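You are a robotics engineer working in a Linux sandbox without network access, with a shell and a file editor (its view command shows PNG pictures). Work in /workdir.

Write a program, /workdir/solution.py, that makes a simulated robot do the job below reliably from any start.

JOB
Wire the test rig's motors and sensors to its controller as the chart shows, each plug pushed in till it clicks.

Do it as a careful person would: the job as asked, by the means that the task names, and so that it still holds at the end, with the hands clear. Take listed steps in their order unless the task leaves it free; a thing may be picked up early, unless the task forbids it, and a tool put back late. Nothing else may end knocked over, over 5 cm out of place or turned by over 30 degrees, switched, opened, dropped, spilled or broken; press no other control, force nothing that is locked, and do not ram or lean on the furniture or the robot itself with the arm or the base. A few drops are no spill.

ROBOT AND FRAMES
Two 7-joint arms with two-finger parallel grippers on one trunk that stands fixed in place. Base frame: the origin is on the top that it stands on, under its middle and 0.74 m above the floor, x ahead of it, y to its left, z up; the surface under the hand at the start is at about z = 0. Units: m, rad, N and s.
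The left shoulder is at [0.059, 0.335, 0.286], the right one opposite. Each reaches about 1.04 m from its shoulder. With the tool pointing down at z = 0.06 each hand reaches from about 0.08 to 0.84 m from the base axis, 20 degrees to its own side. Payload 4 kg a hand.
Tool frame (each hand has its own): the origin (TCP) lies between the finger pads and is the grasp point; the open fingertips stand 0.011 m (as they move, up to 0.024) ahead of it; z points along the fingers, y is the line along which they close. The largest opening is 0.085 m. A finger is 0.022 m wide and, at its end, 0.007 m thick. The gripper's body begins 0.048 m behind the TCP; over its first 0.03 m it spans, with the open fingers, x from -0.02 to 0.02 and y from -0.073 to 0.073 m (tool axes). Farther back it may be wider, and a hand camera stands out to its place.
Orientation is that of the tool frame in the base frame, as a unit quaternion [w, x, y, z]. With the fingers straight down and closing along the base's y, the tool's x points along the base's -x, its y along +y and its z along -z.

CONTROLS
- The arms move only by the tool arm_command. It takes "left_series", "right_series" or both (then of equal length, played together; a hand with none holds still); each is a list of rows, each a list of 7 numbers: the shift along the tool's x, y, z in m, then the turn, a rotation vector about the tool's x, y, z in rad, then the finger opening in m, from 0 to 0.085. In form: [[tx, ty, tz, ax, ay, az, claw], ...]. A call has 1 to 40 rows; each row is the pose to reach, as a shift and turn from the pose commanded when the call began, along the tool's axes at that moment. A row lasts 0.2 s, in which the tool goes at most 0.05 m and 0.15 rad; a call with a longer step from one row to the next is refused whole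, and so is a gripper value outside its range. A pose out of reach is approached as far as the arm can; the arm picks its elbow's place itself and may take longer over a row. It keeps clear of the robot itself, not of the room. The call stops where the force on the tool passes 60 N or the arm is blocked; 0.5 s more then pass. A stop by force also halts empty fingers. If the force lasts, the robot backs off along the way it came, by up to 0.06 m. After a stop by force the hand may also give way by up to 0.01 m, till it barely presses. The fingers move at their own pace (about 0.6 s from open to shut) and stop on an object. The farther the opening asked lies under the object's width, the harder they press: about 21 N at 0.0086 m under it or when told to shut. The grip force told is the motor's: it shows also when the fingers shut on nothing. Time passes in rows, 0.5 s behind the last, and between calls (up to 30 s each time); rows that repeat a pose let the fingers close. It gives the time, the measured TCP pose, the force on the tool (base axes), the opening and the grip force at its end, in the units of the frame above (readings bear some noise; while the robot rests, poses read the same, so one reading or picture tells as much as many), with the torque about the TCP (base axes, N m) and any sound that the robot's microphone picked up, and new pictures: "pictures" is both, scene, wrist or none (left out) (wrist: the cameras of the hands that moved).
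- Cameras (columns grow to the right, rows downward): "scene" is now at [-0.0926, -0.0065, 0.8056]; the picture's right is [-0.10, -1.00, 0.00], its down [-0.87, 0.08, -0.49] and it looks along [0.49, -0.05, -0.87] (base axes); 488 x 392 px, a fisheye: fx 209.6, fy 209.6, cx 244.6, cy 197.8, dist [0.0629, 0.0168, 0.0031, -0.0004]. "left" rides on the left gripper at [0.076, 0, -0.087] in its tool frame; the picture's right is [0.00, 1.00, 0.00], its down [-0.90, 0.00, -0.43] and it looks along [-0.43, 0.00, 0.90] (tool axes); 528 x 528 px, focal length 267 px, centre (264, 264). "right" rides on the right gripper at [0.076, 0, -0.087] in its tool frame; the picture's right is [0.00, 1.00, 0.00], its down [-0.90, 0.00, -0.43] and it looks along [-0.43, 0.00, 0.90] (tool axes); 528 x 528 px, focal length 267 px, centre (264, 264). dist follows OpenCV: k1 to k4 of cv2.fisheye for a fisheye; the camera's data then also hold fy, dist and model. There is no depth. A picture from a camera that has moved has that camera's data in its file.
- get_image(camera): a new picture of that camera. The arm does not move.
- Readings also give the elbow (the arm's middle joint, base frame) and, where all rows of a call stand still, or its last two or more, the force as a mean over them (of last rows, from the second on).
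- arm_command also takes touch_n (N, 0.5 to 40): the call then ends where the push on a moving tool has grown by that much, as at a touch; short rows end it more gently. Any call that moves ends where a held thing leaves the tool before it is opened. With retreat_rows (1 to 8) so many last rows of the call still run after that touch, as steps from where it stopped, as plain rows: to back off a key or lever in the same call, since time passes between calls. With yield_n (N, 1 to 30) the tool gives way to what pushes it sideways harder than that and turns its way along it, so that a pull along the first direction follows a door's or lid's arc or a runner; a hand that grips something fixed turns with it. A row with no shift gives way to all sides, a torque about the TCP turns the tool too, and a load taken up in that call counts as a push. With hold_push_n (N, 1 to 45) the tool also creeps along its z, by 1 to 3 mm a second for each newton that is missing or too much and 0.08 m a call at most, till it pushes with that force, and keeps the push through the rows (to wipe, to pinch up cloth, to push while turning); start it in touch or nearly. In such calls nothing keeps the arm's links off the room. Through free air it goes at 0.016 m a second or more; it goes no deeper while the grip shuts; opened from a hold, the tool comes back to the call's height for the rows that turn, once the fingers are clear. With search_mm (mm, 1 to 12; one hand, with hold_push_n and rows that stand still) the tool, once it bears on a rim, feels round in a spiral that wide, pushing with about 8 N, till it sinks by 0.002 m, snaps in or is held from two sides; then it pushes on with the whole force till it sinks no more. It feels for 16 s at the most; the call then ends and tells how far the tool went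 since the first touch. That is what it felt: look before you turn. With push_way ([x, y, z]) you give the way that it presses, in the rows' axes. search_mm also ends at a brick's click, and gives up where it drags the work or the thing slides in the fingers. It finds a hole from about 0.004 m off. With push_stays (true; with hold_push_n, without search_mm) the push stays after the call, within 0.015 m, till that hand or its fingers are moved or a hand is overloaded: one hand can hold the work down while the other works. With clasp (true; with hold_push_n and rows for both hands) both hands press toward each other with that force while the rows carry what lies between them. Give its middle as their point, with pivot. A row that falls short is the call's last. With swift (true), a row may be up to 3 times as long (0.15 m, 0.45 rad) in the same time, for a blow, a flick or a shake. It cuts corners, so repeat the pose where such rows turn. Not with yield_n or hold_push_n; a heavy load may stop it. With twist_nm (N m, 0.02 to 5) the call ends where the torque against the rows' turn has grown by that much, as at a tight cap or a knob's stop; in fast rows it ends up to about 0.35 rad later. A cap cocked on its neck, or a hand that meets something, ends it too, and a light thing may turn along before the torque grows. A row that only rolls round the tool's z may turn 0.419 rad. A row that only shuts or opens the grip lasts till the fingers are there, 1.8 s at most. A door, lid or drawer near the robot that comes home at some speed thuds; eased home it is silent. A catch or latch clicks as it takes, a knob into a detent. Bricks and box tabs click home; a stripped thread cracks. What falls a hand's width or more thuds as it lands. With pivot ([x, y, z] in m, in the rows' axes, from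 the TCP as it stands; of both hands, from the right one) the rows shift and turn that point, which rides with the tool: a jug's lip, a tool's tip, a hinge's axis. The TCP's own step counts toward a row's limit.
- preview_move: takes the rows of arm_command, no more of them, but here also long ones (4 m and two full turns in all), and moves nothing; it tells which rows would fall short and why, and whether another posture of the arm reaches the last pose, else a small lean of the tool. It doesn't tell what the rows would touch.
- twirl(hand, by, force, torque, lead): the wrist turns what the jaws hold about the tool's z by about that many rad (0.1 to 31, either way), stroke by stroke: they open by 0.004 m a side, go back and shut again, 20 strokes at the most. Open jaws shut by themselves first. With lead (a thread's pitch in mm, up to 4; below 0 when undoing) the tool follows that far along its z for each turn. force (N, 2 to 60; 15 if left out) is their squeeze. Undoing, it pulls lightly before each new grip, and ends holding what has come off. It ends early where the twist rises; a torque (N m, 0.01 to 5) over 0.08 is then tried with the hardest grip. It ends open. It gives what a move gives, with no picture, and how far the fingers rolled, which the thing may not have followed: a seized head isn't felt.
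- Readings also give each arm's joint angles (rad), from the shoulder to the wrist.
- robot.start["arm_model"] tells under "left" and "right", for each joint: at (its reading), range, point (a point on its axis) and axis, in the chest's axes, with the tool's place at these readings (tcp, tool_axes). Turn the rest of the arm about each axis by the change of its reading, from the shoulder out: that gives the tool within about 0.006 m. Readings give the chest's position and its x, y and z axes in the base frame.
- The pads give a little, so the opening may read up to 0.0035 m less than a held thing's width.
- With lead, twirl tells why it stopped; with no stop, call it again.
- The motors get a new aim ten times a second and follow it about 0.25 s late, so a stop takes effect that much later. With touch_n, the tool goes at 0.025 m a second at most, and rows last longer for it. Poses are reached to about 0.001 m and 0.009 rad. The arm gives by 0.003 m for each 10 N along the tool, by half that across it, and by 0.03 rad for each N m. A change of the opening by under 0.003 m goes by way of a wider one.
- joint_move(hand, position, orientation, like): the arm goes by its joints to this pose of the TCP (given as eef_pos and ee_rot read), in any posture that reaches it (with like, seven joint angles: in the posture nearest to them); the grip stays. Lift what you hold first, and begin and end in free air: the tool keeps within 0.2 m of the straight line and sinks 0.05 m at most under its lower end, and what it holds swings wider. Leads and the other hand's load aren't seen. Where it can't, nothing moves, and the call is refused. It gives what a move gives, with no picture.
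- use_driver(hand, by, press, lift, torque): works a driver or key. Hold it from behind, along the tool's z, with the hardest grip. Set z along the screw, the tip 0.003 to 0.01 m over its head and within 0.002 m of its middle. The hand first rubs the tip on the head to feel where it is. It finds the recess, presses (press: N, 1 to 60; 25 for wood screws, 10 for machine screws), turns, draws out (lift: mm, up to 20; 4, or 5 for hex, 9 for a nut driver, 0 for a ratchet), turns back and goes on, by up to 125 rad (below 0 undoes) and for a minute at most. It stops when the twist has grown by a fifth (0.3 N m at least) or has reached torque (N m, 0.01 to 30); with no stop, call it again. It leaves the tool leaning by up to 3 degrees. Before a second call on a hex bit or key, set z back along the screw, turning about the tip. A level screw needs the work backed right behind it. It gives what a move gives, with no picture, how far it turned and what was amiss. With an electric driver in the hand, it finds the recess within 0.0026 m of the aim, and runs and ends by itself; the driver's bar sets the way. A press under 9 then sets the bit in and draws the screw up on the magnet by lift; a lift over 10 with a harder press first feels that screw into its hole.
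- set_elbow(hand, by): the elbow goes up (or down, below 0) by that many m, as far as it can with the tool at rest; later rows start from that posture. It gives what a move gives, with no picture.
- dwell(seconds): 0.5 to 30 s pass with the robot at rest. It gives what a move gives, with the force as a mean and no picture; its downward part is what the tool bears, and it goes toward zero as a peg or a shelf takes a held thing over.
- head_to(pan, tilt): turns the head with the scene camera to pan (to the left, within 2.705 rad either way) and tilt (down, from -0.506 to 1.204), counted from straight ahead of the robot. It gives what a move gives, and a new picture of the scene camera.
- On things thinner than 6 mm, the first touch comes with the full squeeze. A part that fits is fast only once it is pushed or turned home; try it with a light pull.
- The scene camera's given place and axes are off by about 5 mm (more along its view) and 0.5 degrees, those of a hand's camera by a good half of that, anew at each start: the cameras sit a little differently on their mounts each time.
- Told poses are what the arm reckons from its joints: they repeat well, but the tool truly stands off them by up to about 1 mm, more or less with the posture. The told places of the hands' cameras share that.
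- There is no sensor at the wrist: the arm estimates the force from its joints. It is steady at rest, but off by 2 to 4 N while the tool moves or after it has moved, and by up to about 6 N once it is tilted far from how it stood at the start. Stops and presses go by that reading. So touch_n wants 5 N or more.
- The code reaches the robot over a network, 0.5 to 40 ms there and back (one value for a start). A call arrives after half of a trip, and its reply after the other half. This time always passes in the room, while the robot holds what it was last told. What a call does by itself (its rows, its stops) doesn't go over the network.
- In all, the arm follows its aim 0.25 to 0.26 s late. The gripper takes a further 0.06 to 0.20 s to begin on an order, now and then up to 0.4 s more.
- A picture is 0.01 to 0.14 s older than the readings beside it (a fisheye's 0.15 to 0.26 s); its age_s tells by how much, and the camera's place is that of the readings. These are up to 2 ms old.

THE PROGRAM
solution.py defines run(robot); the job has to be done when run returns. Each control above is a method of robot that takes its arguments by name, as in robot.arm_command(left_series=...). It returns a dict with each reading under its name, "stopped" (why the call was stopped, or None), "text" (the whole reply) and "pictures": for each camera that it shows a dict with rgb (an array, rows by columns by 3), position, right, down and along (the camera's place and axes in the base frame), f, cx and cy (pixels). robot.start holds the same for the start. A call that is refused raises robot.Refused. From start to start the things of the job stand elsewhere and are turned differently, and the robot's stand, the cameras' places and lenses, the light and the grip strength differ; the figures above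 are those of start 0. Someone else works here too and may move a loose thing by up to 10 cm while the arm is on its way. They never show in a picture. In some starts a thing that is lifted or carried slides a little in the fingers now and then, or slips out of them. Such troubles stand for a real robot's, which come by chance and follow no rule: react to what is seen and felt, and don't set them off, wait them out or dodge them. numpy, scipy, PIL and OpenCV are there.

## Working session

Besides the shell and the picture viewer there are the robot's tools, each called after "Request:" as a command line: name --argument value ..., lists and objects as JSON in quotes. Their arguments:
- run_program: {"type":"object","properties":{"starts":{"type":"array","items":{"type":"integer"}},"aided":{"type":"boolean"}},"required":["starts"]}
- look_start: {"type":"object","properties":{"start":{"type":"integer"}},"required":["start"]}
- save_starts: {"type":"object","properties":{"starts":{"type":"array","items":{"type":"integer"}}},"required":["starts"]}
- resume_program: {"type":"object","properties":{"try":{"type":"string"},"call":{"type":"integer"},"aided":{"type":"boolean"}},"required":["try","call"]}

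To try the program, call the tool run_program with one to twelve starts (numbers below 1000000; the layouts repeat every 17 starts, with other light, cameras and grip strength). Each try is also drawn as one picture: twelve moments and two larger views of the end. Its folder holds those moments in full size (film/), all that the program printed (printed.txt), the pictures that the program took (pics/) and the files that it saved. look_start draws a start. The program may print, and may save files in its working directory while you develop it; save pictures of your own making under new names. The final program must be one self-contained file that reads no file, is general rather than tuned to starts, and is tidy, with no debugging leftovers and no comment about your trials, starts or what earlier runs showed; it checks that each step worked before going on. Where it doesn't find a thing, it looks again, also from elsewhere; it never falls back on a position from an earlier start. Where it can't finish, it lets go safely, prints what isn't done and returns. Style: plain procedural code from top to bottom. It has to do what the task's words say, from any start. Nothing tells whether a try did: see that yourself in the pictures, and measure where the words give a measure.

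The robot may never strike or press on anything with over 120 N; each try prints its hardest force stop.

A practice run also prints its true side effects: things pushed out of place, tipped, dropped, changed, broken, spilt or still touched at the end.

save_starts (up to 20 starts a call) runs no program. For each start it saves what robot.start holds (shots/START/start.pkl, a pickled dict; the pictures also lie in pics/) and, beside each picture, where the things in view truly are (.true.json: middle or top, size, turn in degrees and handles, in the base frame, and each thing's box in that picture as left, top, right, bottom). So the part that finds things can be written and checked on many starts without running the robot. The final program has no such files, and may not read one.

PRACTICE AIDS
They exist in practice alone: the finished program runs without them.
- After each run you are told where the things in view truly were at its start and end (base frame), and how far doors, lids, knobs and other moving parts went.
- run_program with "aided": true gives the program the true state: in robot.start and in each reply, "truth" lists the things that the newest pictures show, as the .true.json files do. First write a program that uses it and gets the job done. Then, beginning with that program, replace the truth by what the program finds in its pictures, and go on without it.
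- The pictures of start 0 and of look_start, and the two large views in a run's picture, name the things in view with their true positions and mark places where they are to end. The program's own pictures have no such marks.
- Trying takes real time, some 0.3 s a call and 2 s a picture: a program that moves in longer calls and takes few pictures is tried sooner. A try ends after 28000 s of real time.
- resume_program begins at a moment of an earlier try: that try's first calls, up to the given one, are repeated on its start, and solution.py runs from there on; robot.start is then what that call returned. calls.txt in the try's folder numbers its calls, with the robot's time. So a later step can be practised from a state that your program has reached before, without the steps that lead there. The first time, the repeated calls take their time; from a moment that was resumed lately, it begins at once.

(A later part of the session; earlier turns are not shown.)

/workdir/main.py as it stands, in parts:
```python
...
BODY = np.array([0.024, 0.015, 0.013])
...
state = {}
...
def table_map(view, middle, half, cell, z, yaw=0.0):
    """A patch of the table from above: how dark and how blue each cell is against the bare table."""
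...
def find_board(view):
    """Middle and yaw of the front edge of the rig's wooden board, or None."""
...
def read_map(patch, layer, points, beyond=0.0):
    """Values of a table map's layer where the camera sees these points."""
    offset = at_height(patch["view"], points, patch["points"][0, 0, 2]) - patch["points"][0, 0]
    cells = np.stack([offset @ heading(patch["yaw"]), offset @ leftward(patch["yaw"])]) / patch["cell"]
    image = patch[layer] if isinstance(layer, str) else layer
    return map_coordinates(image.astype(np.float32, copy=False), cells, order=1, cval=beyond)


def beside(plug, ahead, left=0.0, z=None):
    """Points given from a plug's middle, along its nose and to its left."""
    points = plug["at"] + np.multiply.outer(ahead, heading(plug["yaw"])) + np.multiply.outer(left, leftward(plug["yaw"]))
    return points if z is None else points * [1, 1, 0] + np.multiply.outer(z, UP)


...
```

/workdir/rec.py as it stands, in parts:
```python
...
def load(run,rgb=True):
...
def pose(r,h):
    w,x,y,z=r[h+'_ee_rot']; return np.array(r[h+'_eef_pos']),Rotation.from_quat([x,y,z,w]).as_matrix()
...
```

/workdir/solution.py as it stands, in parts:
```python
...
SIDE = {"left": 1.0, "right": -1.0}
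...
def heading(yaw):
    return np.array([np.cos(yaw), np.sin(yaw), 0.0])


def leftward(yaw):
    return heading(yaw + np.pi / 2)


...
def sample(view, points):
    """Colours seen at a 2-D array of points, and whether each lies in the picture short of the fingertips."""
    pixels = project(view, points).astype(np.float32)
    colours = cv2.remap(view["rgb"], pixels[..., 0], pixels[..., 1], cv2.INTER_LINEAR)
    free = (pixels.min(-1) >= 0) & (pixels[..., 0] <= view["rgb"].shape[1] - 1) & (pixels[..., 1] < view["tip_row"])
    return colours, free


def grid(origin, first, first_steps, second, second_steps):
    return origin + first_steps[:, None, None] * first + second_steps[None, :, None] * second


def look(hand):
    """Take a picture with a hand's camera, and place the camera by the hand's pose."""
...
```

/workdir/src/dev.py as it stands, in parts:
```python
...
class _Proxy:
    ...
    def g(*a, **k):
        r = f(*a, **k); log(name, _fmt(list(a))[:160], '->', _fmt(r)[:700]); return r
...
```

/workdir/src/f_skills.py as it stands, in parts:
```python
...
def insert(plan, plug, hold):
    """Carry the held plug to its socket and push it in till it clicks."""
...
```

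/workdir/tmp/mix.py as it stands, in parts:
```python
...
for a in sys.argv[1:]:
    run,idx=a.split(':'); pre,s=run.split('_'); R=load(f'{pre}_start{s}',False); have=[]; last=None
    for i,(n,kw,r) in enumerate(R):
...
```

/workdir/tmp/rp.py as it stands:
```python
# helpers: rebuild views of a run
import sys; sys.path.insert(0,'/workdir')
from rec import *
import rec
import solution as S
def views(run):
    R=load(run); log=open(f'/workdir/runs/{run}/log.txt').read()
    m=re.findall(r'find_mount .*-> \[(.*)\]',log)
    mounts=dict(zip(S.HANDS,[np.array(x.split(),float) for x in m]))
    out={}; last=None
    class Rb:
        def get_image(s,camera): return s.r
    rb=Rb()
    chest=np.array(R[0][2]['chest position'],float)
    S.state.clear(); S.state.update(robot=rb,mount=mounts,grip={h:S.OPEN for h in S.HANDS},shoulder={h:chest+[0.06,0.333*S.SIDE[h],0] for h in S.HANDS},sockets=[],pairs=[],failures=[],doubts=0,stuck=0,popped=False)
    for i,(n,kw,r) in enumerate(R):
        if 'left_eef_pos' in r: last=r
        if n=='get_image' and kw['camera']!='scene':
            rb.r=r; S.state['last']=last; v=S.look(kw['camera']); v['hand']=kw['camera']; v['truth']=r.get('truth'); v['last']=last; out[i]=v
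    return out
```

View /workdir/tmp/g.png

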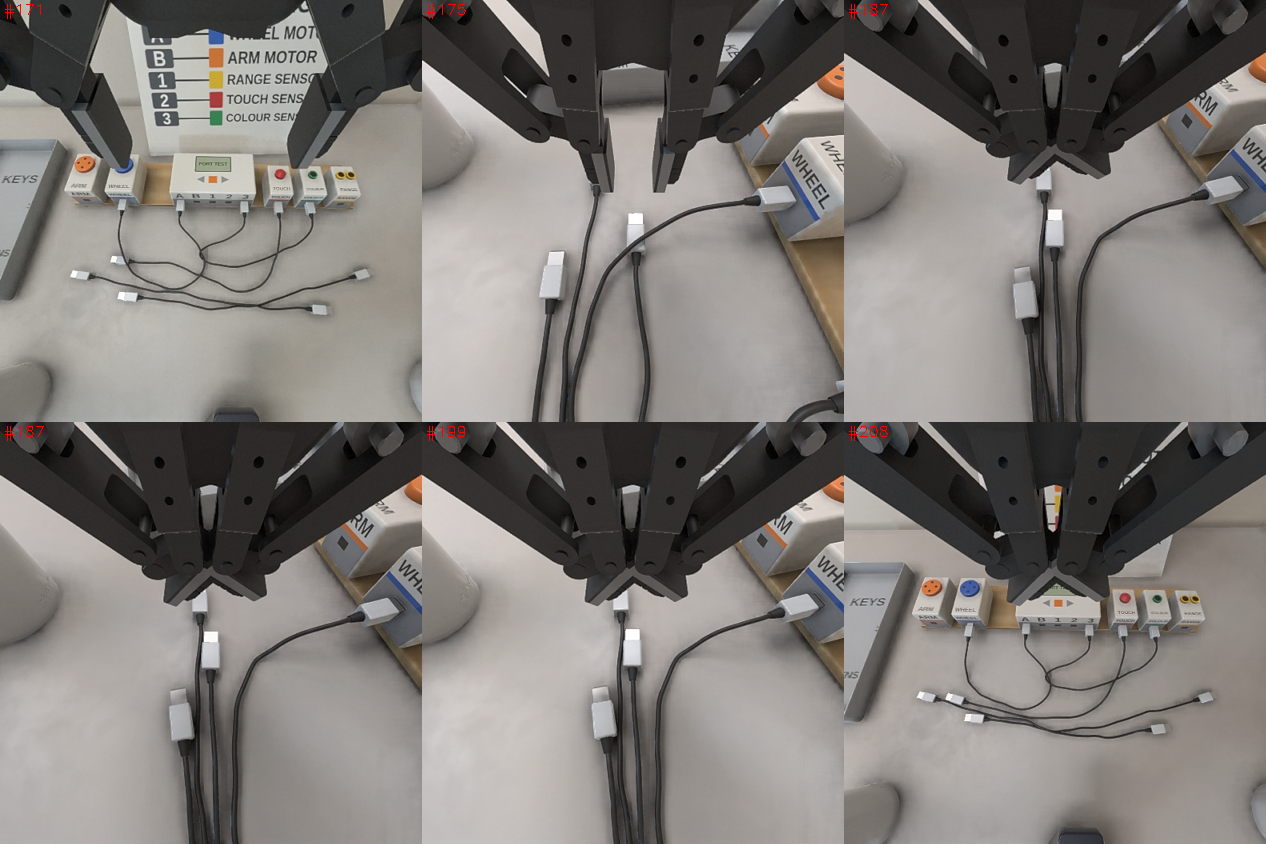

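```bash
cd /workdir && cat rec.py | head -40; python - <<'E'
from rec import *
R=load('016_start18',False)
np.set_printoptions(precision=4,suppress=True,linewidth=200)
for i in range(174,192):
    n,kw,r=R[i]
    if 'right_eef_pos' in r and n=='arm_command':
        k=[x for x in kw if x.endswith('series')][0]
        print(i,n,k,len(kw[k]),np.array(kw[k][-1]),{a:b for a,b in kw.items() if a!=k},np.array(r['right_eef_pos']),r['right_finger_gap'],r['right_grip_force'],r['right_ft_force'],r['clock'],r['stopped'])
    else: print(i,n)
for i in (177,178):
  print(R[i][2]['text'][:1500])
E
```

```text
import pickle,glob,cv2,numpy as np,json,re
from scipy.spatial.transform import Rotation
np.set_printoptions(precision=4,suppress=True,linewidth=220)
def load(run,rgb=True):
    d=glob.glob(f'/workdir/runs/{run}')[0]
    R=pickle.load(open(d+'/rec.pkl','rb'))
    files={c:sorted(glob.glob(f'{d}/pics/*_{c}.png'),key=lambda f:int(f.split('/')[-1].split('_')[0])) for c in ('left','right','scene')}
    n=dict(left=0,right=0,scene=0)
    for name,kw,r in R:
        for c,p in r.get('pictures',{}).items():
            p['file']=files[c][n[c]]; n[c]+=1
            if rgb: p['rgb']=cv2.imread(p['file'])[...,::-1].copy()
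    return R
def shots(run):
    """(index, hand, picture, last reading, truth)"""
    out=[];last=None
    for i,(name,kw,r) in enumerate(load(run)):
        if 'left_eef_pos' in r: last=r
        for c,p in r.get('pictures',{}).items():
            if c!='scene': out.append((i,c,p,last,r.get('truth')))
    return out
def pose(r,h):
    w,x,y,z=r[h+'_ee_rot']; return np.array(r[h+'_eef_pos']),Rotation.from_quat([x,y,z,w]).as_matrix()
def save(f,im):
    im=np.clip(im,0,255).astype(np.uint8); cv2.imwrite(f,im[...,::-1] if im.ndim==3 else im)
174 arm_command right_series 20 [ 0.5238  0.455   0.1923 -0.5581  0.5031 -1.3561  0.023 ] {} [0.2721 0.2141 0.0944] 0.0237 0.0 [-1.1, 2.6, -0.5] 318.2 None
175 get_image
176 arm_command right_series 5 [ 0.0105 -0.0015  0.0466  0.0009 -0.0022 -0.0335  0.023 ] {} [0.2725 0.2071 0.0474] 0.0237 0.0 [-1.2, 0.3, -0.1] 320.1 None
177 arm_command right_series 4 [ 0.0014 -0.0001  0.0182  0.0036 -0.0009 -0.0023  0.023 ] {'touch_n': 9} [0.2746 0.2079 0.031 ] 0.024 2.3 [3.8, 1.8, 5.0] 321.4 None
178 arm_command right_series 1 [0. 0. 0. 0. 0. 0. 0.] {} [0.2831 0.2073 0.0391] 0.0009 0.1 [-1.5, 0.6, -1.7] 322.8 stopped in row 1 (right hand): the held thing left the tool; the commanded pose is now the measured one
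179 arm_command right_series 1 [0.    0.    0.    0.    0.    0.    0.023] {} [0.2832 0.2078 0.0395] 0.0012 0.0 [0.4, 1.1, -1.4] 328.3 None
180 arm_command right_series 2 [-0.0017 -0.0007 -0.0199  0.      0.      0.      0.023 ] {} [0.2827 0.2072 0.0598] 0.0012 0.0 [-0.8, 0.2, -1.0] 329.2 None
181 arm_command right_series 3 [-0.005 -0.002 -0.06   0.     0.     0.     0.023] {} [0.283  0.2076 0.12  ] 0.0012 0.0 [-0.1, -1.3, -1.8] 330.3 None
182 arm_command right_series 2 [-0.0043 -0.0017 -0.0498  0.      0.      0.      0.023 ] {} [0.283  0.2078 0.1703] 0.0015 0.1 [-0.4, 0.1, 0.0] 331.3 None
183 arm_command right_series 13 [ 0.1649  0.01   -0.1951  0.0374  0.0945  1.4904  0.085 ] {} [0.252  0.0278 0.3498] 0.0015 0.1 [0.2, 2.6, 0.0] 334.4 None
184 get_image
185 preview_move
186 arm_command right_series 14 [ 0.01    0.1986  0.2553 -0.0552 -0.0679 -1.3046  0.023 ] {} [0.243  0.2267 0.0943] 0.0072 0.0 [-0.5, 1.1, -0.7] 341.7 None
187 get_image
188 arm_command right_series 5 [ 0.0158  0.0006  0.0461  0.008  -0.0012  0.0028  0.023 ] {} [0.2393 0.2151 0.0474] 0.0072 0.0 [1.3, 0.4, 2.2] 343.5 None
189 arm_command right_series 4 [ 0.0014  0.0005  0.0182 -0.0016  0.0016  0.0016  0.023 ] {'touch_n': 9} [0.2381 0.2156 0.0291] 0.0072 0.1 [-0.3, 0.0, -0.6] 344.8 None
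190 arm_command right_series 1 [0. 0. 0. 0. 0. 0. 0.] {} [0.2383 0.2153 0.029 ] 0.0072 0.1 [0.1, 0.5, -0.2] 345.5 None
191 arm_command right_series 1 [0.    0.    0.    0.    0.    0.    0.023] {} [0.2383 0.2153 0.029 ] 0.0072 0.1 [0.4, 1.4, -1.5] 351.0 None
clock: 321.4
left_eef_pos: [0.5499, 0.2416, 0.579]
left_ee_rot: [0.339, -0.003, 0.941, 0.003]
left_ft_force: [-0.3, 1.6, -0.6]
left_ft_torque: [-0.14, 0.11, -0.11]
left_finger_gap: 0.0852
left_grip_force: 0.0
left_joint angles: [0.101, 0.037, -0.209, 1.175, -2.922, -1.272, -0.309]
left_elbow: [0.074, 0.3341, 0.7061]
right_eef_pos: [0.2746, 0.2079, 0.031]
right_ee_rot: [0.034, -0.675, 0.737, 0.024]
right_ft_force: [3.8, 1.8, 5.0]
right_ft_torque: [-0.04, 0.14, -0.08]
right_finger_gap: 0.024
right_grip_force: 2.3
right_joint angles: [0.792, 1.03, -0.757, 1.426, -2.328, -0.92, -0.272]
right_elbow: [0.3169, -0.0801, 0.5059]
right joints allow a turn about the tool's z of: [3.142, -3.491]
chest position: [-0.0001, 0.0002, 0.2856]
chest axes: [[1.0, 0.0, 0.0], [0.0, 1.0, 0.0], [0.0, 0.0, 1.0]]
head pan, tilt: [0.164, 0.777]
clock: 322.8
left_eef_pos: [0.5499, 0.2416, 0.579]
left_ee_rot: [0.339, -0.003, 0.941, 0.003]
left_ft_force: [-0.2, 1.4, -0.7]
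left_mean force: [-0.28, 1.66, -0.6]
left_ft_torque: [-0.14, 0.04, -0.15]
left_finger_gap: 0.0852
left_grip_force: 0.0
left_joint angles: [0.101, 0.037, -0.209, 1.175, -2.922, -1.272, -0.309]
left_elbow: [0.074, 0.3341, 0.7061]
right_eef_pos: [0.2831, 0.2073, 0.0391]
right_ee_rot: [0.043, -0.678, 0.734, 0.016]
right_ft_force: [-1.5, 0.6, -1.7]
right_mean force: [3.48, 1.37, 4.83]
right_ft_torque: [-0.1, -0.24, -0.1]
right_finger_gap: 0.0009
right_grip_force: 0.1
right_joint angles: [0.792, 1.014, -0.752, 1.424, -2.318, -0.932, -0.267]
right_elbow: [0.3139, -0.082, 0.512]
right joints allow a turn about the tool's z of: [3.316, -3.491]
chest position: [-0.0001, 0.0002, 0.2856]
chest axes: [[1.0, 0.0, 0.0], [0.0, 1.0, 0.0], [0.0, 0.0, 1.0]]
head pan, tilt: [0.164, 0.777]
stopped in row 1 (right hand): the held thing left the tool; the commanded pose is now the measured one
```

```bash
cd /workdir && cat > tmp/desc.py <<'E'
import sys; sys.path.insert(0,'/workdir')
from rec import *
import os
rows=[]
for d in sorted(glob.glob('/workdir/runs/01[0-9]_*')):
    if not os.path.exists(d+'/rec.pkl'): continue
    R=pickle.load(open(d+'/rec.pkl','rb')); last=None
    for i,(n,kw,r) in enumerate(R):
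        if n=='arm_command' and kw.get('touch_n')==9 and last is not None and i+1<len(R):
            k=[x for x in kw if x.endswith('series')][0]; h=k[:-7]
            n2,kw2,r2=R[i+1]
            if kw[k][-1][6]>0.001 and 'refused' not in r:
                p0,a0=pose(last,h); tgt=p0+a0@np.array(kw[k][-1][:3]); p1,_=pose(r,h)
                closed= n2=='arm_command' and k in kw2 and kw2[k][-1][6]==0
                jump=np.linalg.norm(pose(r2,h)[0]-p1) if closed else np.nan
                rows.append((os.path.basename(d),i,kw[k][-1][6],(p1[2]-tgt[2])*1000,r[h+'_grip_force'],r[h+'_ft_force'][2],(r[h+'_finger_gap']-kw[k][-1][6])*1000,bool(r['stopped']),closed,jump*1000,r2.get(h+'_finger_gap',np.nan)))
        if 'left_eef_pos' in r: last=r
print(len(rows))
a=np.array([r[3:7] for r in rows]); print(np.percentile(a,[1,5,50,90,95,99],axis=0))
for r in rows:
    if r[3]>1.0 or r[4]>0.8 or r[9]>1.5 or r[7]: print('%s #%d op %.3f dz %.1f gf %.1f fz %.1f dgap %.1f stop %d closed %d jump %.1f gap %.4f'%r)
E
python tmp/desc.py
```

```text
736
[[-0.9007  0.     -1.9    -6.8   ]
 [-0.7007  0.     -1.125  -0.4   ]
 [-0.0007  0.1     0.8     0.1   ]
 [ 0.6993  0.2     2.7     0.6   ]
 [ 1.2048  0.2     3.4     0.7   ]
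 [ 8.1943  0.865   5.965   0.8   ]]
010_start1 #364 op 0.023 dz 7.5 gf 0.0 fz 2.3 dgap -0.2 stop 1 closed 0 jump nan gap 0.0228
010_start11 #111 op 0.023 dz 2.1 gf 0.3 fz 3.0 dgap 0.1 stop 0 closed 1 jump 1.6 gap 0.0152
010_start2 #86 op 0.023 dz -0.7 gf 0.0 fz 0.0 dgap -0.1 stop 0 closed 1 jump 1.6 gap 0.0152
010_start4 #104 op 0.013 dz 1.6 gf 0.1 fz 1.3 dgap -0.1 stop 0 closed 1 jump 0.8 gap 0.0046
010_start4 #143 op 0.023 dz 8.4 gf 0.0 fz 2.7 dgap -0.2 stop 1 closed 0 jump nan gap 0.0228
010_start4 #152 op 0.013 dz 1.6 gf 0.0 fz 6.0 dgap -0.1 stop 0 closed 1 jump 0.9 gap 0.0042
011_start1 #288 op 0.023 dz 1.9 gf 0.1 fz 5.6 dgap -0.2 stop 0 closed 1 jump 1.2 gap 0.0152
011_start2 #32 op 0.065 dz -0.1 gf 0.1 fz 0.1 dgap 0.5 stop 0 closed 1 jump 1.9 gap 0.0559
011_start4 #195 op 0.014 dz 1.8 gf 1.0 fz 6.3 dgap 0.8 stop 0 closed 1 jump 2.0 gap 0.0000
011_start4 #220 op 0.014 dz 1.6 gf 0.5 fz 5.9 dgap 0.1 stop 0 closed 1 jump 1.7 gap 0.0000
011_start4 #256 op 0.013 dz 2.7 gf 0.1 fz 5.5 dgap 0.7 stop 1 closed 0 jump nan gap 0.0133
011_start4 #265 op 0.013 dz 2.7 gf 0.7 fz 4.0 dgap -0.1 stop 1 closed 0 jump nan gap 0.0129
011_start4 #273 op 0.014 dz 1.0 gf 0.0 fz 4.1 dgap 0.1 stop 0 closed 1 jump 1.6 gap 0.0000
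011_start4 #285 op 0.023 dz 8.0 gf 0.0 fz 4.9 dgap 0.2 stop 1 closed 0 jump nan gap 0.0232
011_start7 #258 op 0.023 dz -0.1 gf 0.0 fz 0.7 dgap 0.2 stop 0 closed 1 jump 6.5 gap 0.0000
011_start7 #312 op 0.023 dz -0.1 gf 0.1 fz 0.7 dgap 0.2 stop 0 closed 1 jump 5.9 gap 0.0000
011_start7 #364 op 0.023 dz 1.6 gf 0.4 fz 3.0 dgap -0.1 stop 0 closed 1 jump 1.8 gap 0.0152
011_start9 #128 op 0.023 dz -0.8 gf 0.1 fz 0.7 dgap 0.2 stop 0 closed 1 jump 1.5 gap 0.0151
012_start10 #80 op 0.013 dz 2.7 gf 0.3 fz 4.6 dgap -0.1 stop 0 closed 1 jump 0.8 gap 0.0033
012_start10 #135 op 0.023 dz -0.9 gf 0.0 fz -0.2 dgap 0.3 stop 0 closed 1 jump 1.8 gap 0.0155
012_start13 #453 op 0.023 dz 4.5 gf 0.1 fz 5.3 dgap -0.6 stop 0 closed 1 jump 2.3 gap 0.0152
012_start14 #64 op 0.023 dz 0.4 gf 0.1 fz -0.4 dgap -0.2 stop 0 closed 1 jump 6.4 gap 0.0000
012_start14 #78 op 0.014 dz -0.4 gf 0.0 fz 0.1 dgap 0.4 stop 0 closed 1 jump 1.6 gap 0.0032
012_start15 #115 op 0.014 dz -0.4 gf 0.0 fz 1.8 dgap -0.3 stop 0 closed 1 jump 3.7 gap 0.0019
012_start15 #128 op 0.023 dz 6.6 gf 0.0 fz 1.3 dgap -0.2 stop 1 closed 0 jump nan gap 0.0228
012_start15 #155 op 0.023 dz 12.3 gf 0.9 fz 9.5 dgap -0.2 stop 1 closed 0 jump nan gap 0.0228
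012_start6 #132 op 0.023 dz 0.8 gf 1.0 fz 2.6 dgap 0.6 stop 0 closed 1 jump 2.3 gap 0.0148
012_start6 #295 op 0.023 dz 7.3 gf 0.0 fz 2.6 dgap -0.2 stop 1 closed 0 jump nan gap 0.0228
012_start6 #303 op 0.014 dz 1.7 gf 0.1 fz 3.8 dgap 0.0 stop 0 closed 1 jump 0.9 gap 0.0024
012_start6 #317 op 0.023 dz -0.3 gf 0.9 fz 0.8 dgap -0.2 stop 0 closed 1 jump 0.6 gap 0.0156
012_start6 #391 op 0.023 dz 1.1 gf 0.8 fz 3.1 dgap -0.2 stop 0 closed 1 jump 1.0 gap 0.0152
012_start8 #150 op 0.023 dz 10.7 gf 0.7 fz 5.2 dgap -0.2 stop 1 closed 0 jump nan gap 0.0228
012_start8 #159 op 0.014 dz 1.2 gf 0.3 fz 3.6 dgap 0.4 stop 0 closed 1 jump 0.4 gap 0.0000
015_start10 #82 op 0.013 dz 2.3 gf 0.1 fz 6.6 dgap -0.1 stop 0 closed 1 jump 0.3 gap 0.0033
015_start11 #128 op 0.023 dz 3.8 gf 0.4 fz 8.3 dgap 0.5 stop 0 closed 1 jump 1.6 gap 0.0152
015_start12 #62 op 0.023 dz -0.5 gf 0.0 fz 2.5 dgap 0.6 stop 0 closed 1 jump 1.8 gap 0.0149
015_start14 #194 op 0.023 dz 1.1 gf 0.1 fz 2.3 dgap -0.2 stop 0 closed 1 jump 0.1 gap 0.0153
015_start15 #111 op 0.014 dz 0.1 gf 0.2 fz 2.0 dgap -0.3 stop 0 closed 1 jump 3.1 gap 0.0000
015_start15 #265 op 0.014 dz 0.3 gf 0.0 fz 1.0 dgap -0.1 stop 0 closed 1 jump 4.0 gap 0.0000
015_start15 #352 op 0.023 dz 0.4 gf 1.6 fz 0.2 dgap 0.6 stop 0 closed 1 jump 1.8 gap 0.0151
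015_start2 #229 op 0.023 dz 1.5 gf 0.6 fz 3.3 dgap -0.1 stop 0 closed 1 jump 2.0 gap 0.0155
015_start4 #170 op 0.023 dz -0.9 gf 0.1 fz 1.2 dgap 0.6 stop 0 closed 1 jump 1.6 gap 0.0152
015_start4 #448 op 0.023 dz 0.0 gf 0.1 fz 1.3 dgap -0.2 stop 0 closed 1 jump 1.5 gap 0.0152
016_start18 #80 op 0.023 dz 0.2 gf 0.1 fz 2.9 dgap -0.2 stop 0 closed 1 jump 1.5 gap 0.0159
016_start18 #177 op 0.023 dz 1.9 gf 2.3 fz 5.0 dgap 1.0 stop 0 closed 1 jump 11.8 gap 0.0009
016_start21 #205 op 0.023 dz 2.6 gf 0.0 fz 2.7 dgap 0.2 stop 0 closed 1 jump 0.7 gap 0.0152
016_start21 #291 op 0.023 dz -0.3 gf 0.1 fz -1.9 dgap -0.2 stop 0 closed 1 jump 1.6 gap 0.0156
016_start22 #35 op 0.023 dz 1.2 gf 0.0 fz 0.7 dgap 0.1 stop 0 closed 1 jump 0.5 gap 0.0157
016_start22 #71 op 0.023 dz 2.3 gf 0.0 fz 5.8 dgap 0.4 stop 0 closed 1 jump 0.5 gap 0.0150
016_start22 #120 op 0.023 dz 0.7 gf 0.5 fz 2.8 dgap 0.4 stop 0 closed 1 jump 49.0 gap 0.0000
016_start22 #240 op 0.023 dz -0.0 gf 0.1 fz -0.2 dgap -0.3 stop 0 closed 1 jump 1.9 gap 0.0147
016_start23 #109 op 0.023 dz -0.9 gf 0.1 fz 0.1 dgap -0.2 stop 0 closed 1 jump 1.5 gap 0.0147
016_start23 #218 op 0.023 dz 7.4 gf 0.0 fz 3.2 dgap 0.7 stop 1 closed 0 jump nan gap 0.0237
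016_start23 #241 op 0.023 dz 1.6 gf 0.6 fz 2.4 dgap 0.7 stop 0 closed 1 jump 0.5 gap 0.0153
016_start24 #275 op 0.023 dz 0.0 gf 0.1 fz -1.5 dgap 0.8 stop 0 closed 1 jump 5.5 gap 0.0000
016_start26 #157 op 0.014 dz 11.1 gf 0.2 fz 3.0 dgap -0.3 stop 1 closed 0 jump nan gap 0.0137
016_start27 #67 op 0.013 dz 2.4 gf 0.1 fz 6.6 dgap 0.3 stop 0 closed 1 jump 1.7 gap 0.0037
016_start27 #130 op 0.023 dz 2.0 gf 0.3 fz 6.5 dgap 0.7 stop 0 closed 1 jump 0.9 gap 0.0152
016_start27 #152 op 0.014 dz 3.6 gf 0.1 fz 3.7 dgap 0.1 stop 1 closed 0 jump nan gap 0.0141
016_start29 #77 op 0.023 dz -0.5 gf 0.0 fz 1.6 dgap -0.1 stop 0 closed 1 jump 1.5 gap 0.0147
016_start29 #207 op 0.014 dz 0.5 gf 0.1 fz 1.3 dgap 0.1 stop 0 closed 1 jump 3.4 gap 0.0000
016_start30 #182 op 0.023 dz 0.5 gf 0.9 fz 1.8 dgap 0.2 stop 0 closed 1 jump 0.6 gap 0.0151
016_start30 #326 op 0.023 dz 6.6 gf 0.0 fz 0.2 dgap -0.2 stop 1 closed 0 jump nan gap 0.0228
016_start30 #428 op 0.014 dz 1.1 gf 0.2 fz 1.1 dgap -0.3 stop 0 closed 1 jump 0.0 gap 0.0079
016_start30 #442 op 0.023 dz 8.3 gf 0.0 fz 0.6 dgap 0.6 stop 1 closed 0 jump nan gap 0.0236
016_start30 #452 op 0.014 dz 12.3 gf 0.0 fz 1.5 dgap -0.3 stop 1 closed 0 jump nan gap 0.0137
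016_start30 #462 op 0.023 dz 9.4 gf 0.0 fz 0.0 dgap -0.2 stop 1 closed 0 jump nan gap 0.0228
016_start30 #473 op 0.014 dz 11.5 gf 0.0 fz 3.0 dgap 0.4 stop 1 closed 0 jump nan gap 0.0144
016_start32 #281 op 0.023 dz 0.8 gf 1.3 fz 2.1 dgap 0.6 stop 0 closed 1 jump 1.1 gap 0.0152
```

```bash
cd /workdir && cat > tmp/multi.py <<'E'
# multi.py scale cols box RUN:i ... : the picture at or before record i, cropped, upright
import sys; sys.path.insert(0,'/workdir')
from rec import *
sc=float(sys.argv[1]); cols=int(sys.argv[2]); x0,y0,x1,y1=map(int,sys.argv[3].split(',')); ims=[]
for a in sys.argv[4:]:
    run,idx=a.split(':'); pre,s=run.split('_'); R=load(f'{pre}_start{s}',False)
    have=[i for i,(n,kw,r) in enumerate(R) if any(c!='scene' for c in r.get('pictures',{}))]
    for k in idx.split(','):
        i=[h for h in have if h<=int(k)][-1]
        p=[p for c,p in R[i][2]['pictures'].items() if c!='scene'][0]
        im=np.ascontiguousarray(cv2.imread(p['file'])[::-1,::-1][y0:y1,x0:x1])
        im=cv2.resize(im,None,fx=sc,fy=sc,interpolation=cv2.INTER_CUBIC); im=(255*(im/255.)**0.8).astype(np.uint8)
        cv2.putText(im,'%s #%d'%(run,i),(3,14),0,0.5,(0,0,255),1); ims.append(im)
while len(ims)%cols: ims.append(ims[0]*0)
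cv2.imwrite('/workdir/tmp/g.png',np.vstack([np.hstack(ims[i:i+cols]) for i in range(0,len(ims),cols)]))
E
python tmp/multi.py 1.6 5 184,200,344,400 011_7:258,312 012_14:64 012_15:115 015_15:111,265 016_22:120 016_24:275 016_29:207 016_18:177; for r in "016_start22 110 135" "016_start24 268 290"; do python tmp/lg.py $r; done
```

```text
#113 insert left [.299 -.143] -1.22 p .08 r . s .066 c .393 T | tot [12.7 25.1] .7 . | cl .464 | *left the tool* | gap 0.0000 tips 0.0521
#127 insert left [.367 -.112] -.89 p .42 r .22 s .066 c .477 T | tot [16.0 28.4] .85 . | gap 0.0161 tips 0.0084
#269 shift left [.168 -.36] -1.40 p . r -.42 s -.263 c 4.5 T [.228 -.3] -.87 | *left the tool* | gap 0.0000 tips 0.0111
#283 shift left [.141 -.223 .002] -1.29 by:cable p . r . s -.263 c 5.0 T [.19 -.304] -2.03 | cl .223 | gap 0.0027 tips 0.0009
```

View /workdir/tmp/g.png

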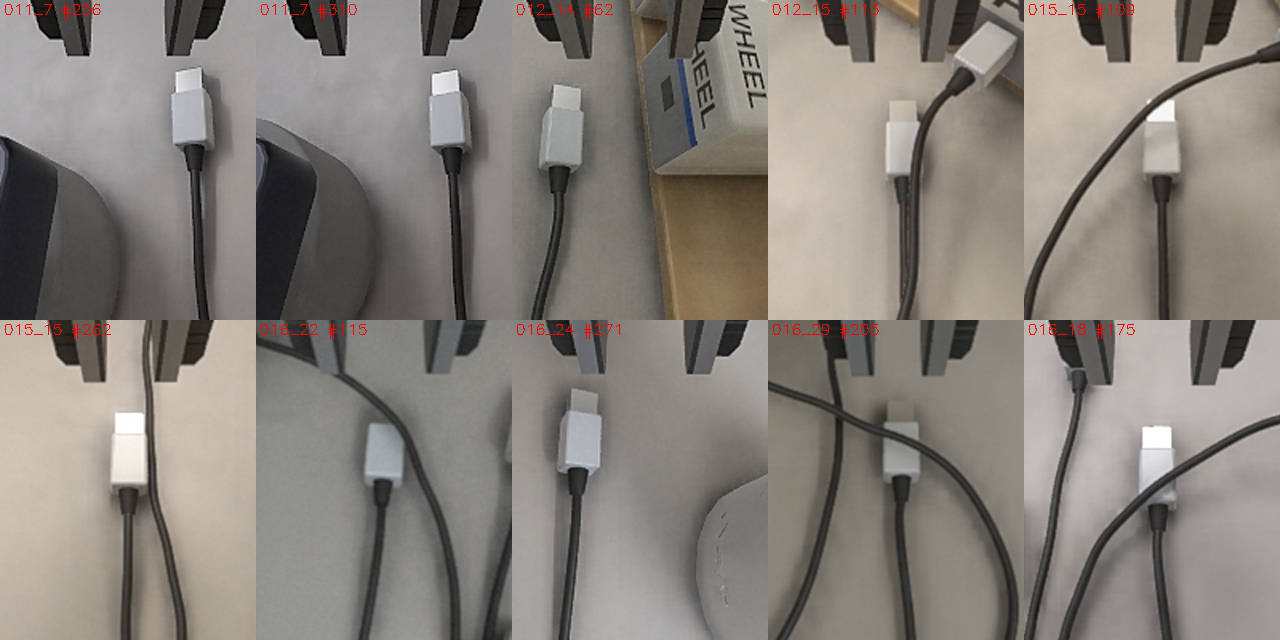

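```bash
cd /workdir && cat tmp/replay.py | head -60; ls tmp/*.py | tr '\n' ' '
```

```text
# replay.py RUN [from to]: run the planner on a run's overviews (no preview)
from rp import *
import time
def setup(run):
    V=views(run); keys=sorted(V); log=open(f'/workdir/runs/{run}/log.txt').read()
    first=int(re.search(r'#(\d+) t\d+ PLAN',log).group(1))
    ov=[i for i in keys if V[i]['tcp'][2]>0.3 and V[i]['tcp'][0]<0.33 and abs(V[i]['tool'][2,2])>0.98]
    S.state['rig']=S.find_board(V[[i for i in ov if i<first][-1]])
    cl=[i for i in keys if i<first and abs(V[i]['tcp'][2]-0.13)<0.01][-3:]
    ch=[i for i in keys if i<cl[0]][-1]
    S.state['sockets']=[dict(s,filled=False,known=[]) for s in S.read_sockets([V[i] for i in cl])]
    S.state['pairs']=S.pair_up(S.state['sockets'],S.read_chart(V[ch]))
    ev=[]
    for l in log.split('\n'):
        m=re.match(r'#(\d+) t\d+ PLAN.* socket (\S+)',l)
        if m: cur=float(m.group(2))
        m=re.match(r'#(\d+) t\d+ END True',l)
        if m: ev.append((int(m.group(1)),cur))
    return V,[i for i in ov if i>cl[-1]],ev
def scene_at(V,i,ev):
    for s in S.state['sockets']: s['filled']=any(j<i and abs(l-s['left'])<0.012 for j,l in ev)
    view=V[i]; b=S.find_board(view)
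    patch=S.table_map(view,S.rig_point(-0.14,0,0),(0.23,0.52),0.0015,S.BODY[2]/2)
    seated=[S.seat(s)['at'] for s in S.state['sockets'] if s['filled']]
    plugs=[p for p in S.find_plugs(patch) if all(np.linalg.norm(S.at_height(view,p['at'],S.SOCKET_Z)-at)>0.014 for at in seated)]
    loose=10-len(seated)
    return dict(patch=patch,plugs=plugs[:loose],missing=len(plugs)<loose)
if __name__=='__main__':
    run=sys.argv[1]; a=int(sys.argv[2]) if len(sys.argv)>2 else 0; b=int(sys.argv[3]) if len(sys.argv)>3 else 9999
    V,ov,ev=setup(run); S.would_reach=lambda *a:True; S.park=lambda h:None; S.log=lambda *a:print('   ',' '.join(S._fmt(x) for x in a))
    for i in ov:
        if not a<=i<=b: continue
        t=time.time(); sc=scene_at(V,i,ev); ts=S.list_tasks(sc); t1=time.time(); p=S.choose_plan(sc,ts)
        if p is None: print(i,'NO PLAN'); continue
        (p['anchor'] or p['socket'])['known']=p['known']
        print(i,p['action'],p['hand'],S._fmt(p['held']),p['pitch'],p['roll'],'s %.3f c %.2f'%(p['socket']['left'],p['cost']),p['certain'],S._fmt(p.get('spot')),'t %.1f %.1f'%(t1-t,time.time()-t1))
tmp/cal.py tmp/cal2.py tmp/desc.py tmp/e1.py tmp/e2.py tmp/e3.py tmp/e4.py tmp/e5.py tmp/e6.py tmp/e7.py tmp/e8.py tmp/ed.py tmp/ends.py tmp/exp1.py tmp/exp2.py tmp/full.py tmp/grid.py tmp/inhand.py tmp/lay.py tmp/lg.py tmp/mix.py tmp/mont.py tmp/multi.py tmp/ov.py tmp/pics.py tmp/push.py tmp/replay.py tmp/rp.py tmp/survey.py tmp/t1.py tmp/t10.py tmp/t11.py tmp/t12.py tmp/t13.py tmp/t14.py tmp/t15.py tmp/t16.py tmp/t17.py tmp/t2.py tmp/t3.py tmp/t4.py tmp/t5.py tmp/t6.py tmp/t7.py tmp/t8.py tmp/t9.py 
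```

```bash
cd /workdir && cat tmp/rp.py; cat > tmp/cross.py <<'E'
from rp import *
import os
from multiprocessing import Pool
def work(run):
    log=open(f'/workdir/runs/{run}/log.txt').read().split('\n'); V=views(run); R=load(run,False); out=[]
    first=int(re.search(r'#(\d+) t\d+ PLAN','\n'.join(log)).group(1))
    ov=[i for i in sorted(V) if V[i]['tcp'][2]>0.3 and V[i]['tcp'][0]<0.33 and abs(V[i]['tool'][2,2])>0.98]
    for n,l in enumerate(log):
        m=re.match(r'#(\d+) t\d+ close look \{at:\[([^\]]*)\] yaw:(\S+) sure:([\d.]+)\} (\S+)',l)
        if not m: continue
        i=int(m.group(1)); plug={'at':np.array(m.group(2).split(),float),'yaw':float(m.group(3))}
        S.state['rig']=S.find_board(V[[j for j in ov if j<i][-1]]) or S.state['rig']
        g=None
        for l2 in log[n+1:n+5]:
            if 'PLAN' in l2 or 'survey' in l2: break
            m2=re.match(r'#(\d+) t\d+ gap (\S+) tips',l2)
            if m2: g=float(m2.group(2)); break
        res=None
        for l2 in log[n+1:]:
            if 'PLAN' in l2: break
            if 'END' in l2: res='True' in l2
        patch=S.table_map(V[i],S.beside(plug,-0.03),(0.09,0.09),0.0008,S.BODY[2]/2,plug['yaw'])
        tr=[t for t in (R[i][2].get('truth') or [])]
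        out.append(dict(run=run,i=i,plug=plug,cl=float(m.group(5)),gap=g,res=res,patch=patch,sure=float(m.group(4)),truth=tr))
    return out
if __name__=='__main__':
    runs=[os.path.basename(d) for d in sorted(glob.glob('/workdir/runs/01[256]_*')) if os.path.exists(d+'/rec.pkl')]
    with Pool(8) as p: D=sum(p.map(work,runs),[])
    for d in D:
        pt=d['patch']; d['patch']={k:(v.astype(np.float16) if k in('dark','blue','light') else v) for k,v in pt.items()}
        d['patch']['view']=dict(pt['view'],rgb=pt['view']['rgb'].astype(np.uint8)); d['patch']['points']=pt['points'][:1,:1]
    pickle.dump(D,open('cross.pkl','wb')); print(len(D))
E
cd tmp && nproc && time python cross.py
```

```text
# helpers: rebuild views of a run
import sys; sys.path.insert(0,'/workdir')
from rec import *
import rec
import solution as S
def views(run):
    R=load(run); log=open(f'/workdir/runs/{run}/log.txt').read()
    m=re.findall(r'find_mount .*-> \[(.*)\]',log)
    mounts=dict(zip(S.HANDS,[np.array(x.split(),float) for x in m]))
    out={}; last=None
    class Rb:
        def get_image(s,camera): return s.r
    rb=Rb()
    chest=np.array(R[0][2]['chest position'],float)
    S.state.clear(); S.state.update(robot=rb,mount=mounts,grip={h:S.OPEN for h in S.HANDS},shoulder={h:chest+[0.06,0.333*S.SIDE[h],0] for h in S.HANDS},sockets=[],pairs=[],failures=[],doubts=0,stuck=0,popped=False)
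    for i,(n,kw,r) in enumerate(R):
        if 'left_eef_pos' in r: last=r
        if n=='get_image' and kw['camera']!='scene':
            rb.r=r; S.state['last']=last; v=S.look(kw['camera']); v['hand']=kw['camera']; v['truth']=r.get('truth'); v['last']=last; out[i]=v
    return out
2bash:  6745 Killed                     python cross.py

real	8m56.720s
user	0m6.347s
sys	0m3.046s
```

```bash
cd /workdir; free -m; pkill -f cross.py; cat > tmp/rp.py <<'E'
# helpers: rebuild views of a run (lazily)
import sys; sys.path.insert(0,'/workdir')
from rec import *
import rec
import solution as S
class Views:
    def __init__(s,run):
        s.R=load(run,False); log=open(f'/workdir/runs/{run}/log.txt').read()
        m=re.findall(r'find_mount .*-> \[(.*)\]',log)
        mounts=dict(zip(S.HANDS,[np.array(x.split(),float) for x in m]))
        chest=np.array(s.R[0][2]['chest position'],float); s.at={}; last=None
        S.state.clear(); S.state.update(robot=s,mount=mounts,grip={h:S.OPEN for h in S.HANDS},shoulder={h:chest+[0.06,0.333*S.SIDE[h],0] for h in S.HANDS},sockets=[],pairs=[],failures=[],doubts=0,stuck=0,popped=False,hands=list(S.HANDS))
        for i,(n,kw,r) in enumerate(s.R):
            if 'left_eef_pos' in r: last=r
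            if n=='get_image' and kw['camera']!='scene': s.at[i]=(kw['camera'],last)
    def __iter__(s): return iter(sorted(s.at))
    def pose(s,i): return pose(s.at[i][1],s.at[i][0])
    def overviews(s): return [i for i in s if s.pose(i)[0][2]>0.3 and s.pose(i)[0][0]<0.33 and abs(s.pose(i)[1][2,2])>0.98]
    def get_image(s,camera): return s.r
    def __getitem__(s,i):
        h,last=s.at[i]; r=s.R[i][2]; p=dict(r['pictures'][h]); p['rgb']=cv2.imread(p['file'])[...,::-1].copy()
        s.r={'pictures':{h:p}}; S.state['last']=last; v=S.look(h); v.update(hand=h,truth=r.get('truth'),last=last); return v
views=Views
E
cat > tmp/cross.py <<'E'
from rp import *
import os
def work(run):
    log=open(f'/workdir/runs/{run}/log.txt').read().split('\n'); V=views(run); out=[]
    first=int(re.search(r'#(\d+) t\d+ PLAN','\n'.join(log)).group(1))
    S.state['rig']=S.find_board(V[[j for j in V.overviews() if j<first][-1]])
    if not S.state['rig']: return []
    for n,l in enumerate(log):
        m=re.match(r'#(\d+) t\d+ close look \{at:\[([^\]]*)\] yaw:(\S+) sure:([\d.]+)\} (\S+)',l)
        if not m: continue
        i=int(m.group(1)); plug={'at':np.array(m.group(2).split(),float),'yaw':float(m.group(3))}
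        g=None
        for l2 in log[n+1:n+5]:
            if 'PLAN' in l2 or 'survey' in l2: break
            m2=re.match(r'#(\d+) t\d+ gap (\S+) tips',l2)
            if m2: g=float(m2.group(2)); break
        res=None
        for l2 in log[n+1:]:
            if 'PLAN' in l2: break
            if 'END' in l2: res='True' in l2
        v=V[i]; pt=S.table_map(v,S.beside(plug,-0.03),(0.09,0.09),0.0008,S.BODY[2]/2,plug['yaw'])
        top=S.sample(v,S.grid(plug['at']+0.0065*S.UP,S.heading(plug['yaw']),np.arange(0.03,-0.04,-0.0005),S.leftward(plug['yaw']),np.arange(0.025,-0.025,-0.0005)))[0].astype(np.uint8)
        pt={k:(x.astype(np.float16) if k in('dark','blue','light') else x) for k,x in pt.items()}
        pt['view']={k:x for k,x in v.items() if k not in('rgb','truth','last')}; pt['points']=pt['points'][:1,:1].copy()
        out.append(dict(run=run,i=i,plug=plug,cl=float(m.group(5)),gap=g,res=res,patch=pt,top=top,sure=float(m.group(4)),truth=v['truth']))
    return out
runs=[os.path.basename(d) for d in sorted(glob.glob('/workdir/runs/01[256]_*')) if os.path.exists(d+'/rec.pkl')]
D=[]
for r in runs: D+=work(r)
pickle.dump(D,open('cross.pkl','wb')); print(len(D)); print(D[5]['truth'][:3])
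E
cd tmp && time timeout 500 python cross.py
```

```text
               total        used        free      shared  buff/cache   available
Mem:            3984         276        3801          13          60        3708
Swap:              0           0           0
416
[{'name': 'black lead', 'centre': [0.125, -0.021, 0.003], 'corners': [[0.117, -0.221, 0.007], [0.117, -0.221, 0.007], [0.136, 0.179, 0.007], [0.136, 0.179, 0.007]], 'top_z': 0.007}, {'name': 'lead plug', 'centre': [0.137, 0.201, 0.007], 'size': [0.015, 0.013, 0.047], 'yaw': -3.0, 'tilt': 90, 'foot_top_z': [0.0, 0.013]}, {'name': 'lead plug', 'centre': [0.116, -0.243, 0.007], 'size': [0.015, 0.013, 0.047], 'yaw': 179.0, 'tilt': 90, 'foot_top_z': [0.0, 0.013]}]
real	0m34.039s
user	0m34.815s
sys	0m3.353s
```

```bash
cd /workdir/tmp && cat > cross2.py <<'E'
from rp import *
D=pickle.load(open('cross.pkl','rb')); ims=[]
def feats(d):
    pt,th=d['patch'],d['plug']
    rm=lambda pts:S.read_map(pt,'dark',pts)
    # cable on the edges of the top face
    a=np.linspace(-0.010,0.012,23)
    edge=[(rm(S.beside(th,*np.meshgrid(a,s*np.linspace(0.005,0.0065,3)),S.BODY[2]))>0.4).mean() for s in(1,-1)]
    a=np.linspace(-0.018,0.010,29)
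    side=[(rm(S.beside(th,*np.meshgrid(a,s*np.linspace(0.0095,0.0125,4)),S.BODY[2]))>0.6).mean() for s in(1,-1)]
    top=(rm(S.beside(th,*np.meshgrid(np.linspace(-0.009,0.010,14),np.linspace(-0.005,0.005,8)),S.BODY[2]))>0.4).mean()
    return top,edge,side
sel=[]
for d in D:
    top,edge,side=feats(d)
    err=np.nan
    if d['truth']:
        c=[np.array(t['centre']) for t in d['truth'] if t['name']=='lead plug']
        if c:
            e=min(c,key=lambda x:np.linalg.norm(x-d['plug']['at']))-d['plug']['at']; err=e@S.heading(d['plug']['yaw'])*1000
    d.update(t=top,edge=edge,side=side,err=err)
    if top>0 or max(edge)>0.02 or min(side)>0.02 or max(side)>0.25: sel.append(d)
print(len(sel),len(D)); print('err',np.nanpercentile([d['err'] for d in D],[0,1,5,50,95,99,100]))
sel.sort(key=lambda d:-(d['t']+max(d['edge'])))
for k,d in enumerate(sel[:78]):
    im=np.ascontiguousarray((255*(d['top'][...,::-1]/255.)**0.8).astype(np.uint8))
    ok=d['gap'] is not None and 0.0145<d['gap']<0.0158
    col=(0,140,0) if d['res'] else (255,0,0) if d['gap'] is None else (0,120,200) if ok else (0,0,255)
    cv2.putText(im,'%d %s'%(k,'-' if d['gap'] is None else '%.1f'%(d['gap']*1000)),(2,11),0,0.4,col,1); 
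    cv2.putText(im,'%.2f'%d['cl'],(2,135),0,0.4,col,1); ims.append(im)
    print(k,d['run'][:3],d['run'][9:],d['i'],'top %.2f edge %.2f %.2f side %.2f %.2f sure %.2f err %.1f'%(d['t'],*d['edge'],*d['side'],d['sure'],d['err']),d['res']) if k<60 else None
cols=13
while len(ims)%cols: ims.append(ims[0]*0)
cv2.imwrite('g.png',np.vstack([np.hstack(ims[i:i+cols]) for i in range(0,len(ims),cols)]))
E
python cross2.py
```

```text
132 416
err [-9.0691 -6.0439 -2.835   1.1104  2.5721  2.8527  3.911 ]
0 016 32 45 top 0.28 edge 0.00 0.29 side 0.16 0.19 sure 0.61 err 0.8 None
1 016 29 199 top 0.19 edge 0.17 0.17 side 0.19 0.22 sure 0.78 err 1.2 None
2 016 30 392 top 0.00 edge 0.00 0.35 side 0.00 0.88 sure 0.64 err -1.2 None
3 012 6 315 top 0.04 edge 0.25 0.01 side 0.41 0.00 sure 0.89 err 1.4 False
4 015 4 363 top 0.19 edge 0.00 0.04 side 0.00 0.00 sure 0.80 err -8.5 None
5 016 30 409 top 0.07 edge 0.09 0.14 side 0.00 0.26 sure 0.77 err -3.3 False
6 016 22 115 top 0.01 edge 0.00 0.19 side 0.00 0.50 sure 0.94 err 1.9 None
7 016 30 460 top 0.00 edge 0.06 0.12 side 0.31 0.02 sure 0.97 err -1.6 None
8 012 6 128 top 0.01 edge 0.10 0.00 side 0.43 0.00 sure 0.85 err -3.9 None
9 012 6 333 top 0.00 edge 0.00 0.10 side 0.62 0.10 sure 0.98 err 1.1 None
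10 012 15 150 top 0.00 edge 0.00 0.09 side 0.00 0.58 sure 0.98 err 1.2 None
11 016 18 175 top 0.00 edge 0.00 0.07 side 0.00 0.16 sure 0.74 err -9.1 None
12 016 30 440 top 0.00 edge 0.03 0.07 side 0.28 0.27 sure 0.96 err -2.5 None
13 016 20 410 top 0.00 edge 0.00 0.04 side 0.00 0.00 sure 0.86 err -1.1 None
14 012 13 263 top 0.00 edge 0.03 0.00 side 0.28 0.00 sure 0.97 err -1.7 None
15 015 7 211 top 0.00 edge 0.03 0.00 side 0.37 0.00 sure 1.00 err 1.2 True
16 016 20 46 top 0.00 edge 0.03 0.00 side 0.09 0.00 sure 1.00 err 0.4 True
17 016 20 298 top 0.00 edge 0.03 0.00 side 0.09 0.00 sure 0.86 err -3.4 None
18 016 20 341 top 0.00 edge 0.03 0.00 side 0.28 0.00 sure 0.78 err -2.3 None
19 012 13 244 top 0.00 edge 0.01 0.00 side 0.39 0.00 sure 0.97 err 0.6 None
20 012 15 229 top 0.00 edge 0.01 0.00 side 0.50 0.16 sure 0.96 err 1.4 None
21 012 3 213 top 0.00 edge 0.01 0.00 side 0.47 0.68 sure 1.00 err 0.5 True
22 012 5 194 top 0.00 edge 0.01 0.00 side 0.64 0.00 sure 0.97 err 0.8 True
23 015 11 217 top 0.00 edge 0.00 0.01 side 0.81 0.62 sure 0.98 err 2.6 True
24 015 7 356 top 0.00 edge 0.01 0.00 side 0.35 0.00 sure 0.99 err -1.1 None
25 015 8 219 top 0.00 edge 0.00 0.01 side 0.97 0.60 sure 0.98 err 2.8 True
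26 016 18 187 top 0.00 edge 0.01 0.00 side 0.61 0.00 sure 1.00 err 0.1 None
27 016 18 199 top 0.00 edge 0.01 0.00 side 0.73 0.00 sure 1.00 err -0.0 None
28 016 24 199 top 0.00 edge 0.01 0.00 side 0.37 0.02 sure 1.00 err 0.8 True
29 016 29 331 top 0.00 edge 0.00 0.01 side 0.66 0.26 sure 0.99 err 1.3 True
30 016 30 205 top 0.00 edge 0.00 0.01 side 0.89 0.00 sure 1.00 err 1.1 False
31 016 30 367 top 0.00 edge 0.00 0.01 side 0.00 0.31 sure 0.70 err -1.6 None
32 016 30 383 top 0.00 edge 0.00 0.01 side 0.00 0.94 sure 0.63 err -2.5 None
33 012 10 92 top 0.00 edge 0.00 0.00 side 0.16 0.43 sure 0.98 err 2.1 True
34 012 10 311 top 0.00 edge 0.00 0.00 side 0.86 0.00 sure 0.99 err 1.5 True
35 012 10 335 top 0.00 edge 0.00 0.00 side 0.00 0.81 sure 0.99 err 0.2 None
36 012 10 376 top 0.00 edge 0.00 0.00 side 0.84 0.00 sure 1.00 err -0.9 True
37 012 13 196 top 0.00 edge 0.00 0.00 side 0.54 0.00 sure 1.00 err 1.3 None
38 012 13 229 top 0.00 edge 0.00 0.00 side 0.43 0.00 sure 0.98 err 1.0 None
39 012 13 278 top 0.00 edge 0.00 0.00 side 0.52 0.00 sure 0.96 err 0.3 None
40 012 13 331 top 0.00 edge 0.00 0.00 side 0.28 0.00 sure 0.85 err -0.4 None
41 012 13 365 top 0.00 edge 0.00 0.00 side 0.64 0.00 sure 0.98 err 1.4 None
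42 012 13 397 top 0.00 edge 0.00 0.00 side 0.50 0.00 sure 1.00 err 1.7 True
43 012 14 37 top 0.00 edge 0.00 0.00 side 0.89 0.00 sure 1.00 err 1.9 True
44 012 14 166 top 0.00 edge 0.00 0.00 side 0.00 0.36 sure 1.00 err 2.3 True
45 012 15 32 top 0.00 edge 0.00 0.00 side 0.00 0.42 sure 0.96 err 0.4 True
46 012 15 125 top 0.00 edge 0.00 0.00 side 0.00 0.59 sure 1.00 err 2.8 None
47 012 15 178 top 0.00 edge 0.00 0.00 side 0.00 0.65 sure 1.00 err 0.6 True
48 012 16 30 top 0.00 edge 0.00 0.00 side 0.03 0.94 sure 1.00 err 0.2 True
49 012 16 78 top 0.00 edge 0.00 0.00 side 0.32 0.00 sure 1.00 err 1.8 True
50 012 16 103 top 0.00 edge 0.00 0.00 side 0.00 0.40 sure 0.90 err 1.9 True
51 012 16 200 top 0.00 edge 0.00 0.00 side 0.27 0.00 sure 1.00 err 0.7 True
52 012 16 221 top 0.00 edge 0.00 0.00 side 0.35 0.00 sure 1.00 err 0.5 True
53 012 3 72 top 0.00 edge 0.00 0.00 side 0.75 0.02 sure 0.91 err 0.3 True
54 012 5 248 top 0.00 edge 0.00 0.00 side 0.36 0.00 sure 1.00 err 1.8 True
55 012 6 32 top 0.00 edge 0.00 0.00 side 0.34 0.00 sure 1.00 err 0.8 True
56 012 6 293 top 0.00 edge 0.00 0.00 side 0.71 0.18 sure 0.99 err -1.5 None
57 012 6 372 top 0.00 edge 0.00 0.00 side 0.00 0.29 sure 1.00 err 1.4 False
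58 012 6 389 top 0.00 edge 0.00 0.00 side 0.86 0.03 sure 0.99 err 0.8 True
59 012 6 444 top 0.00 edge 0.00 0.00 side 0.00 0.45 sure 1.00 err 1.7 True
```

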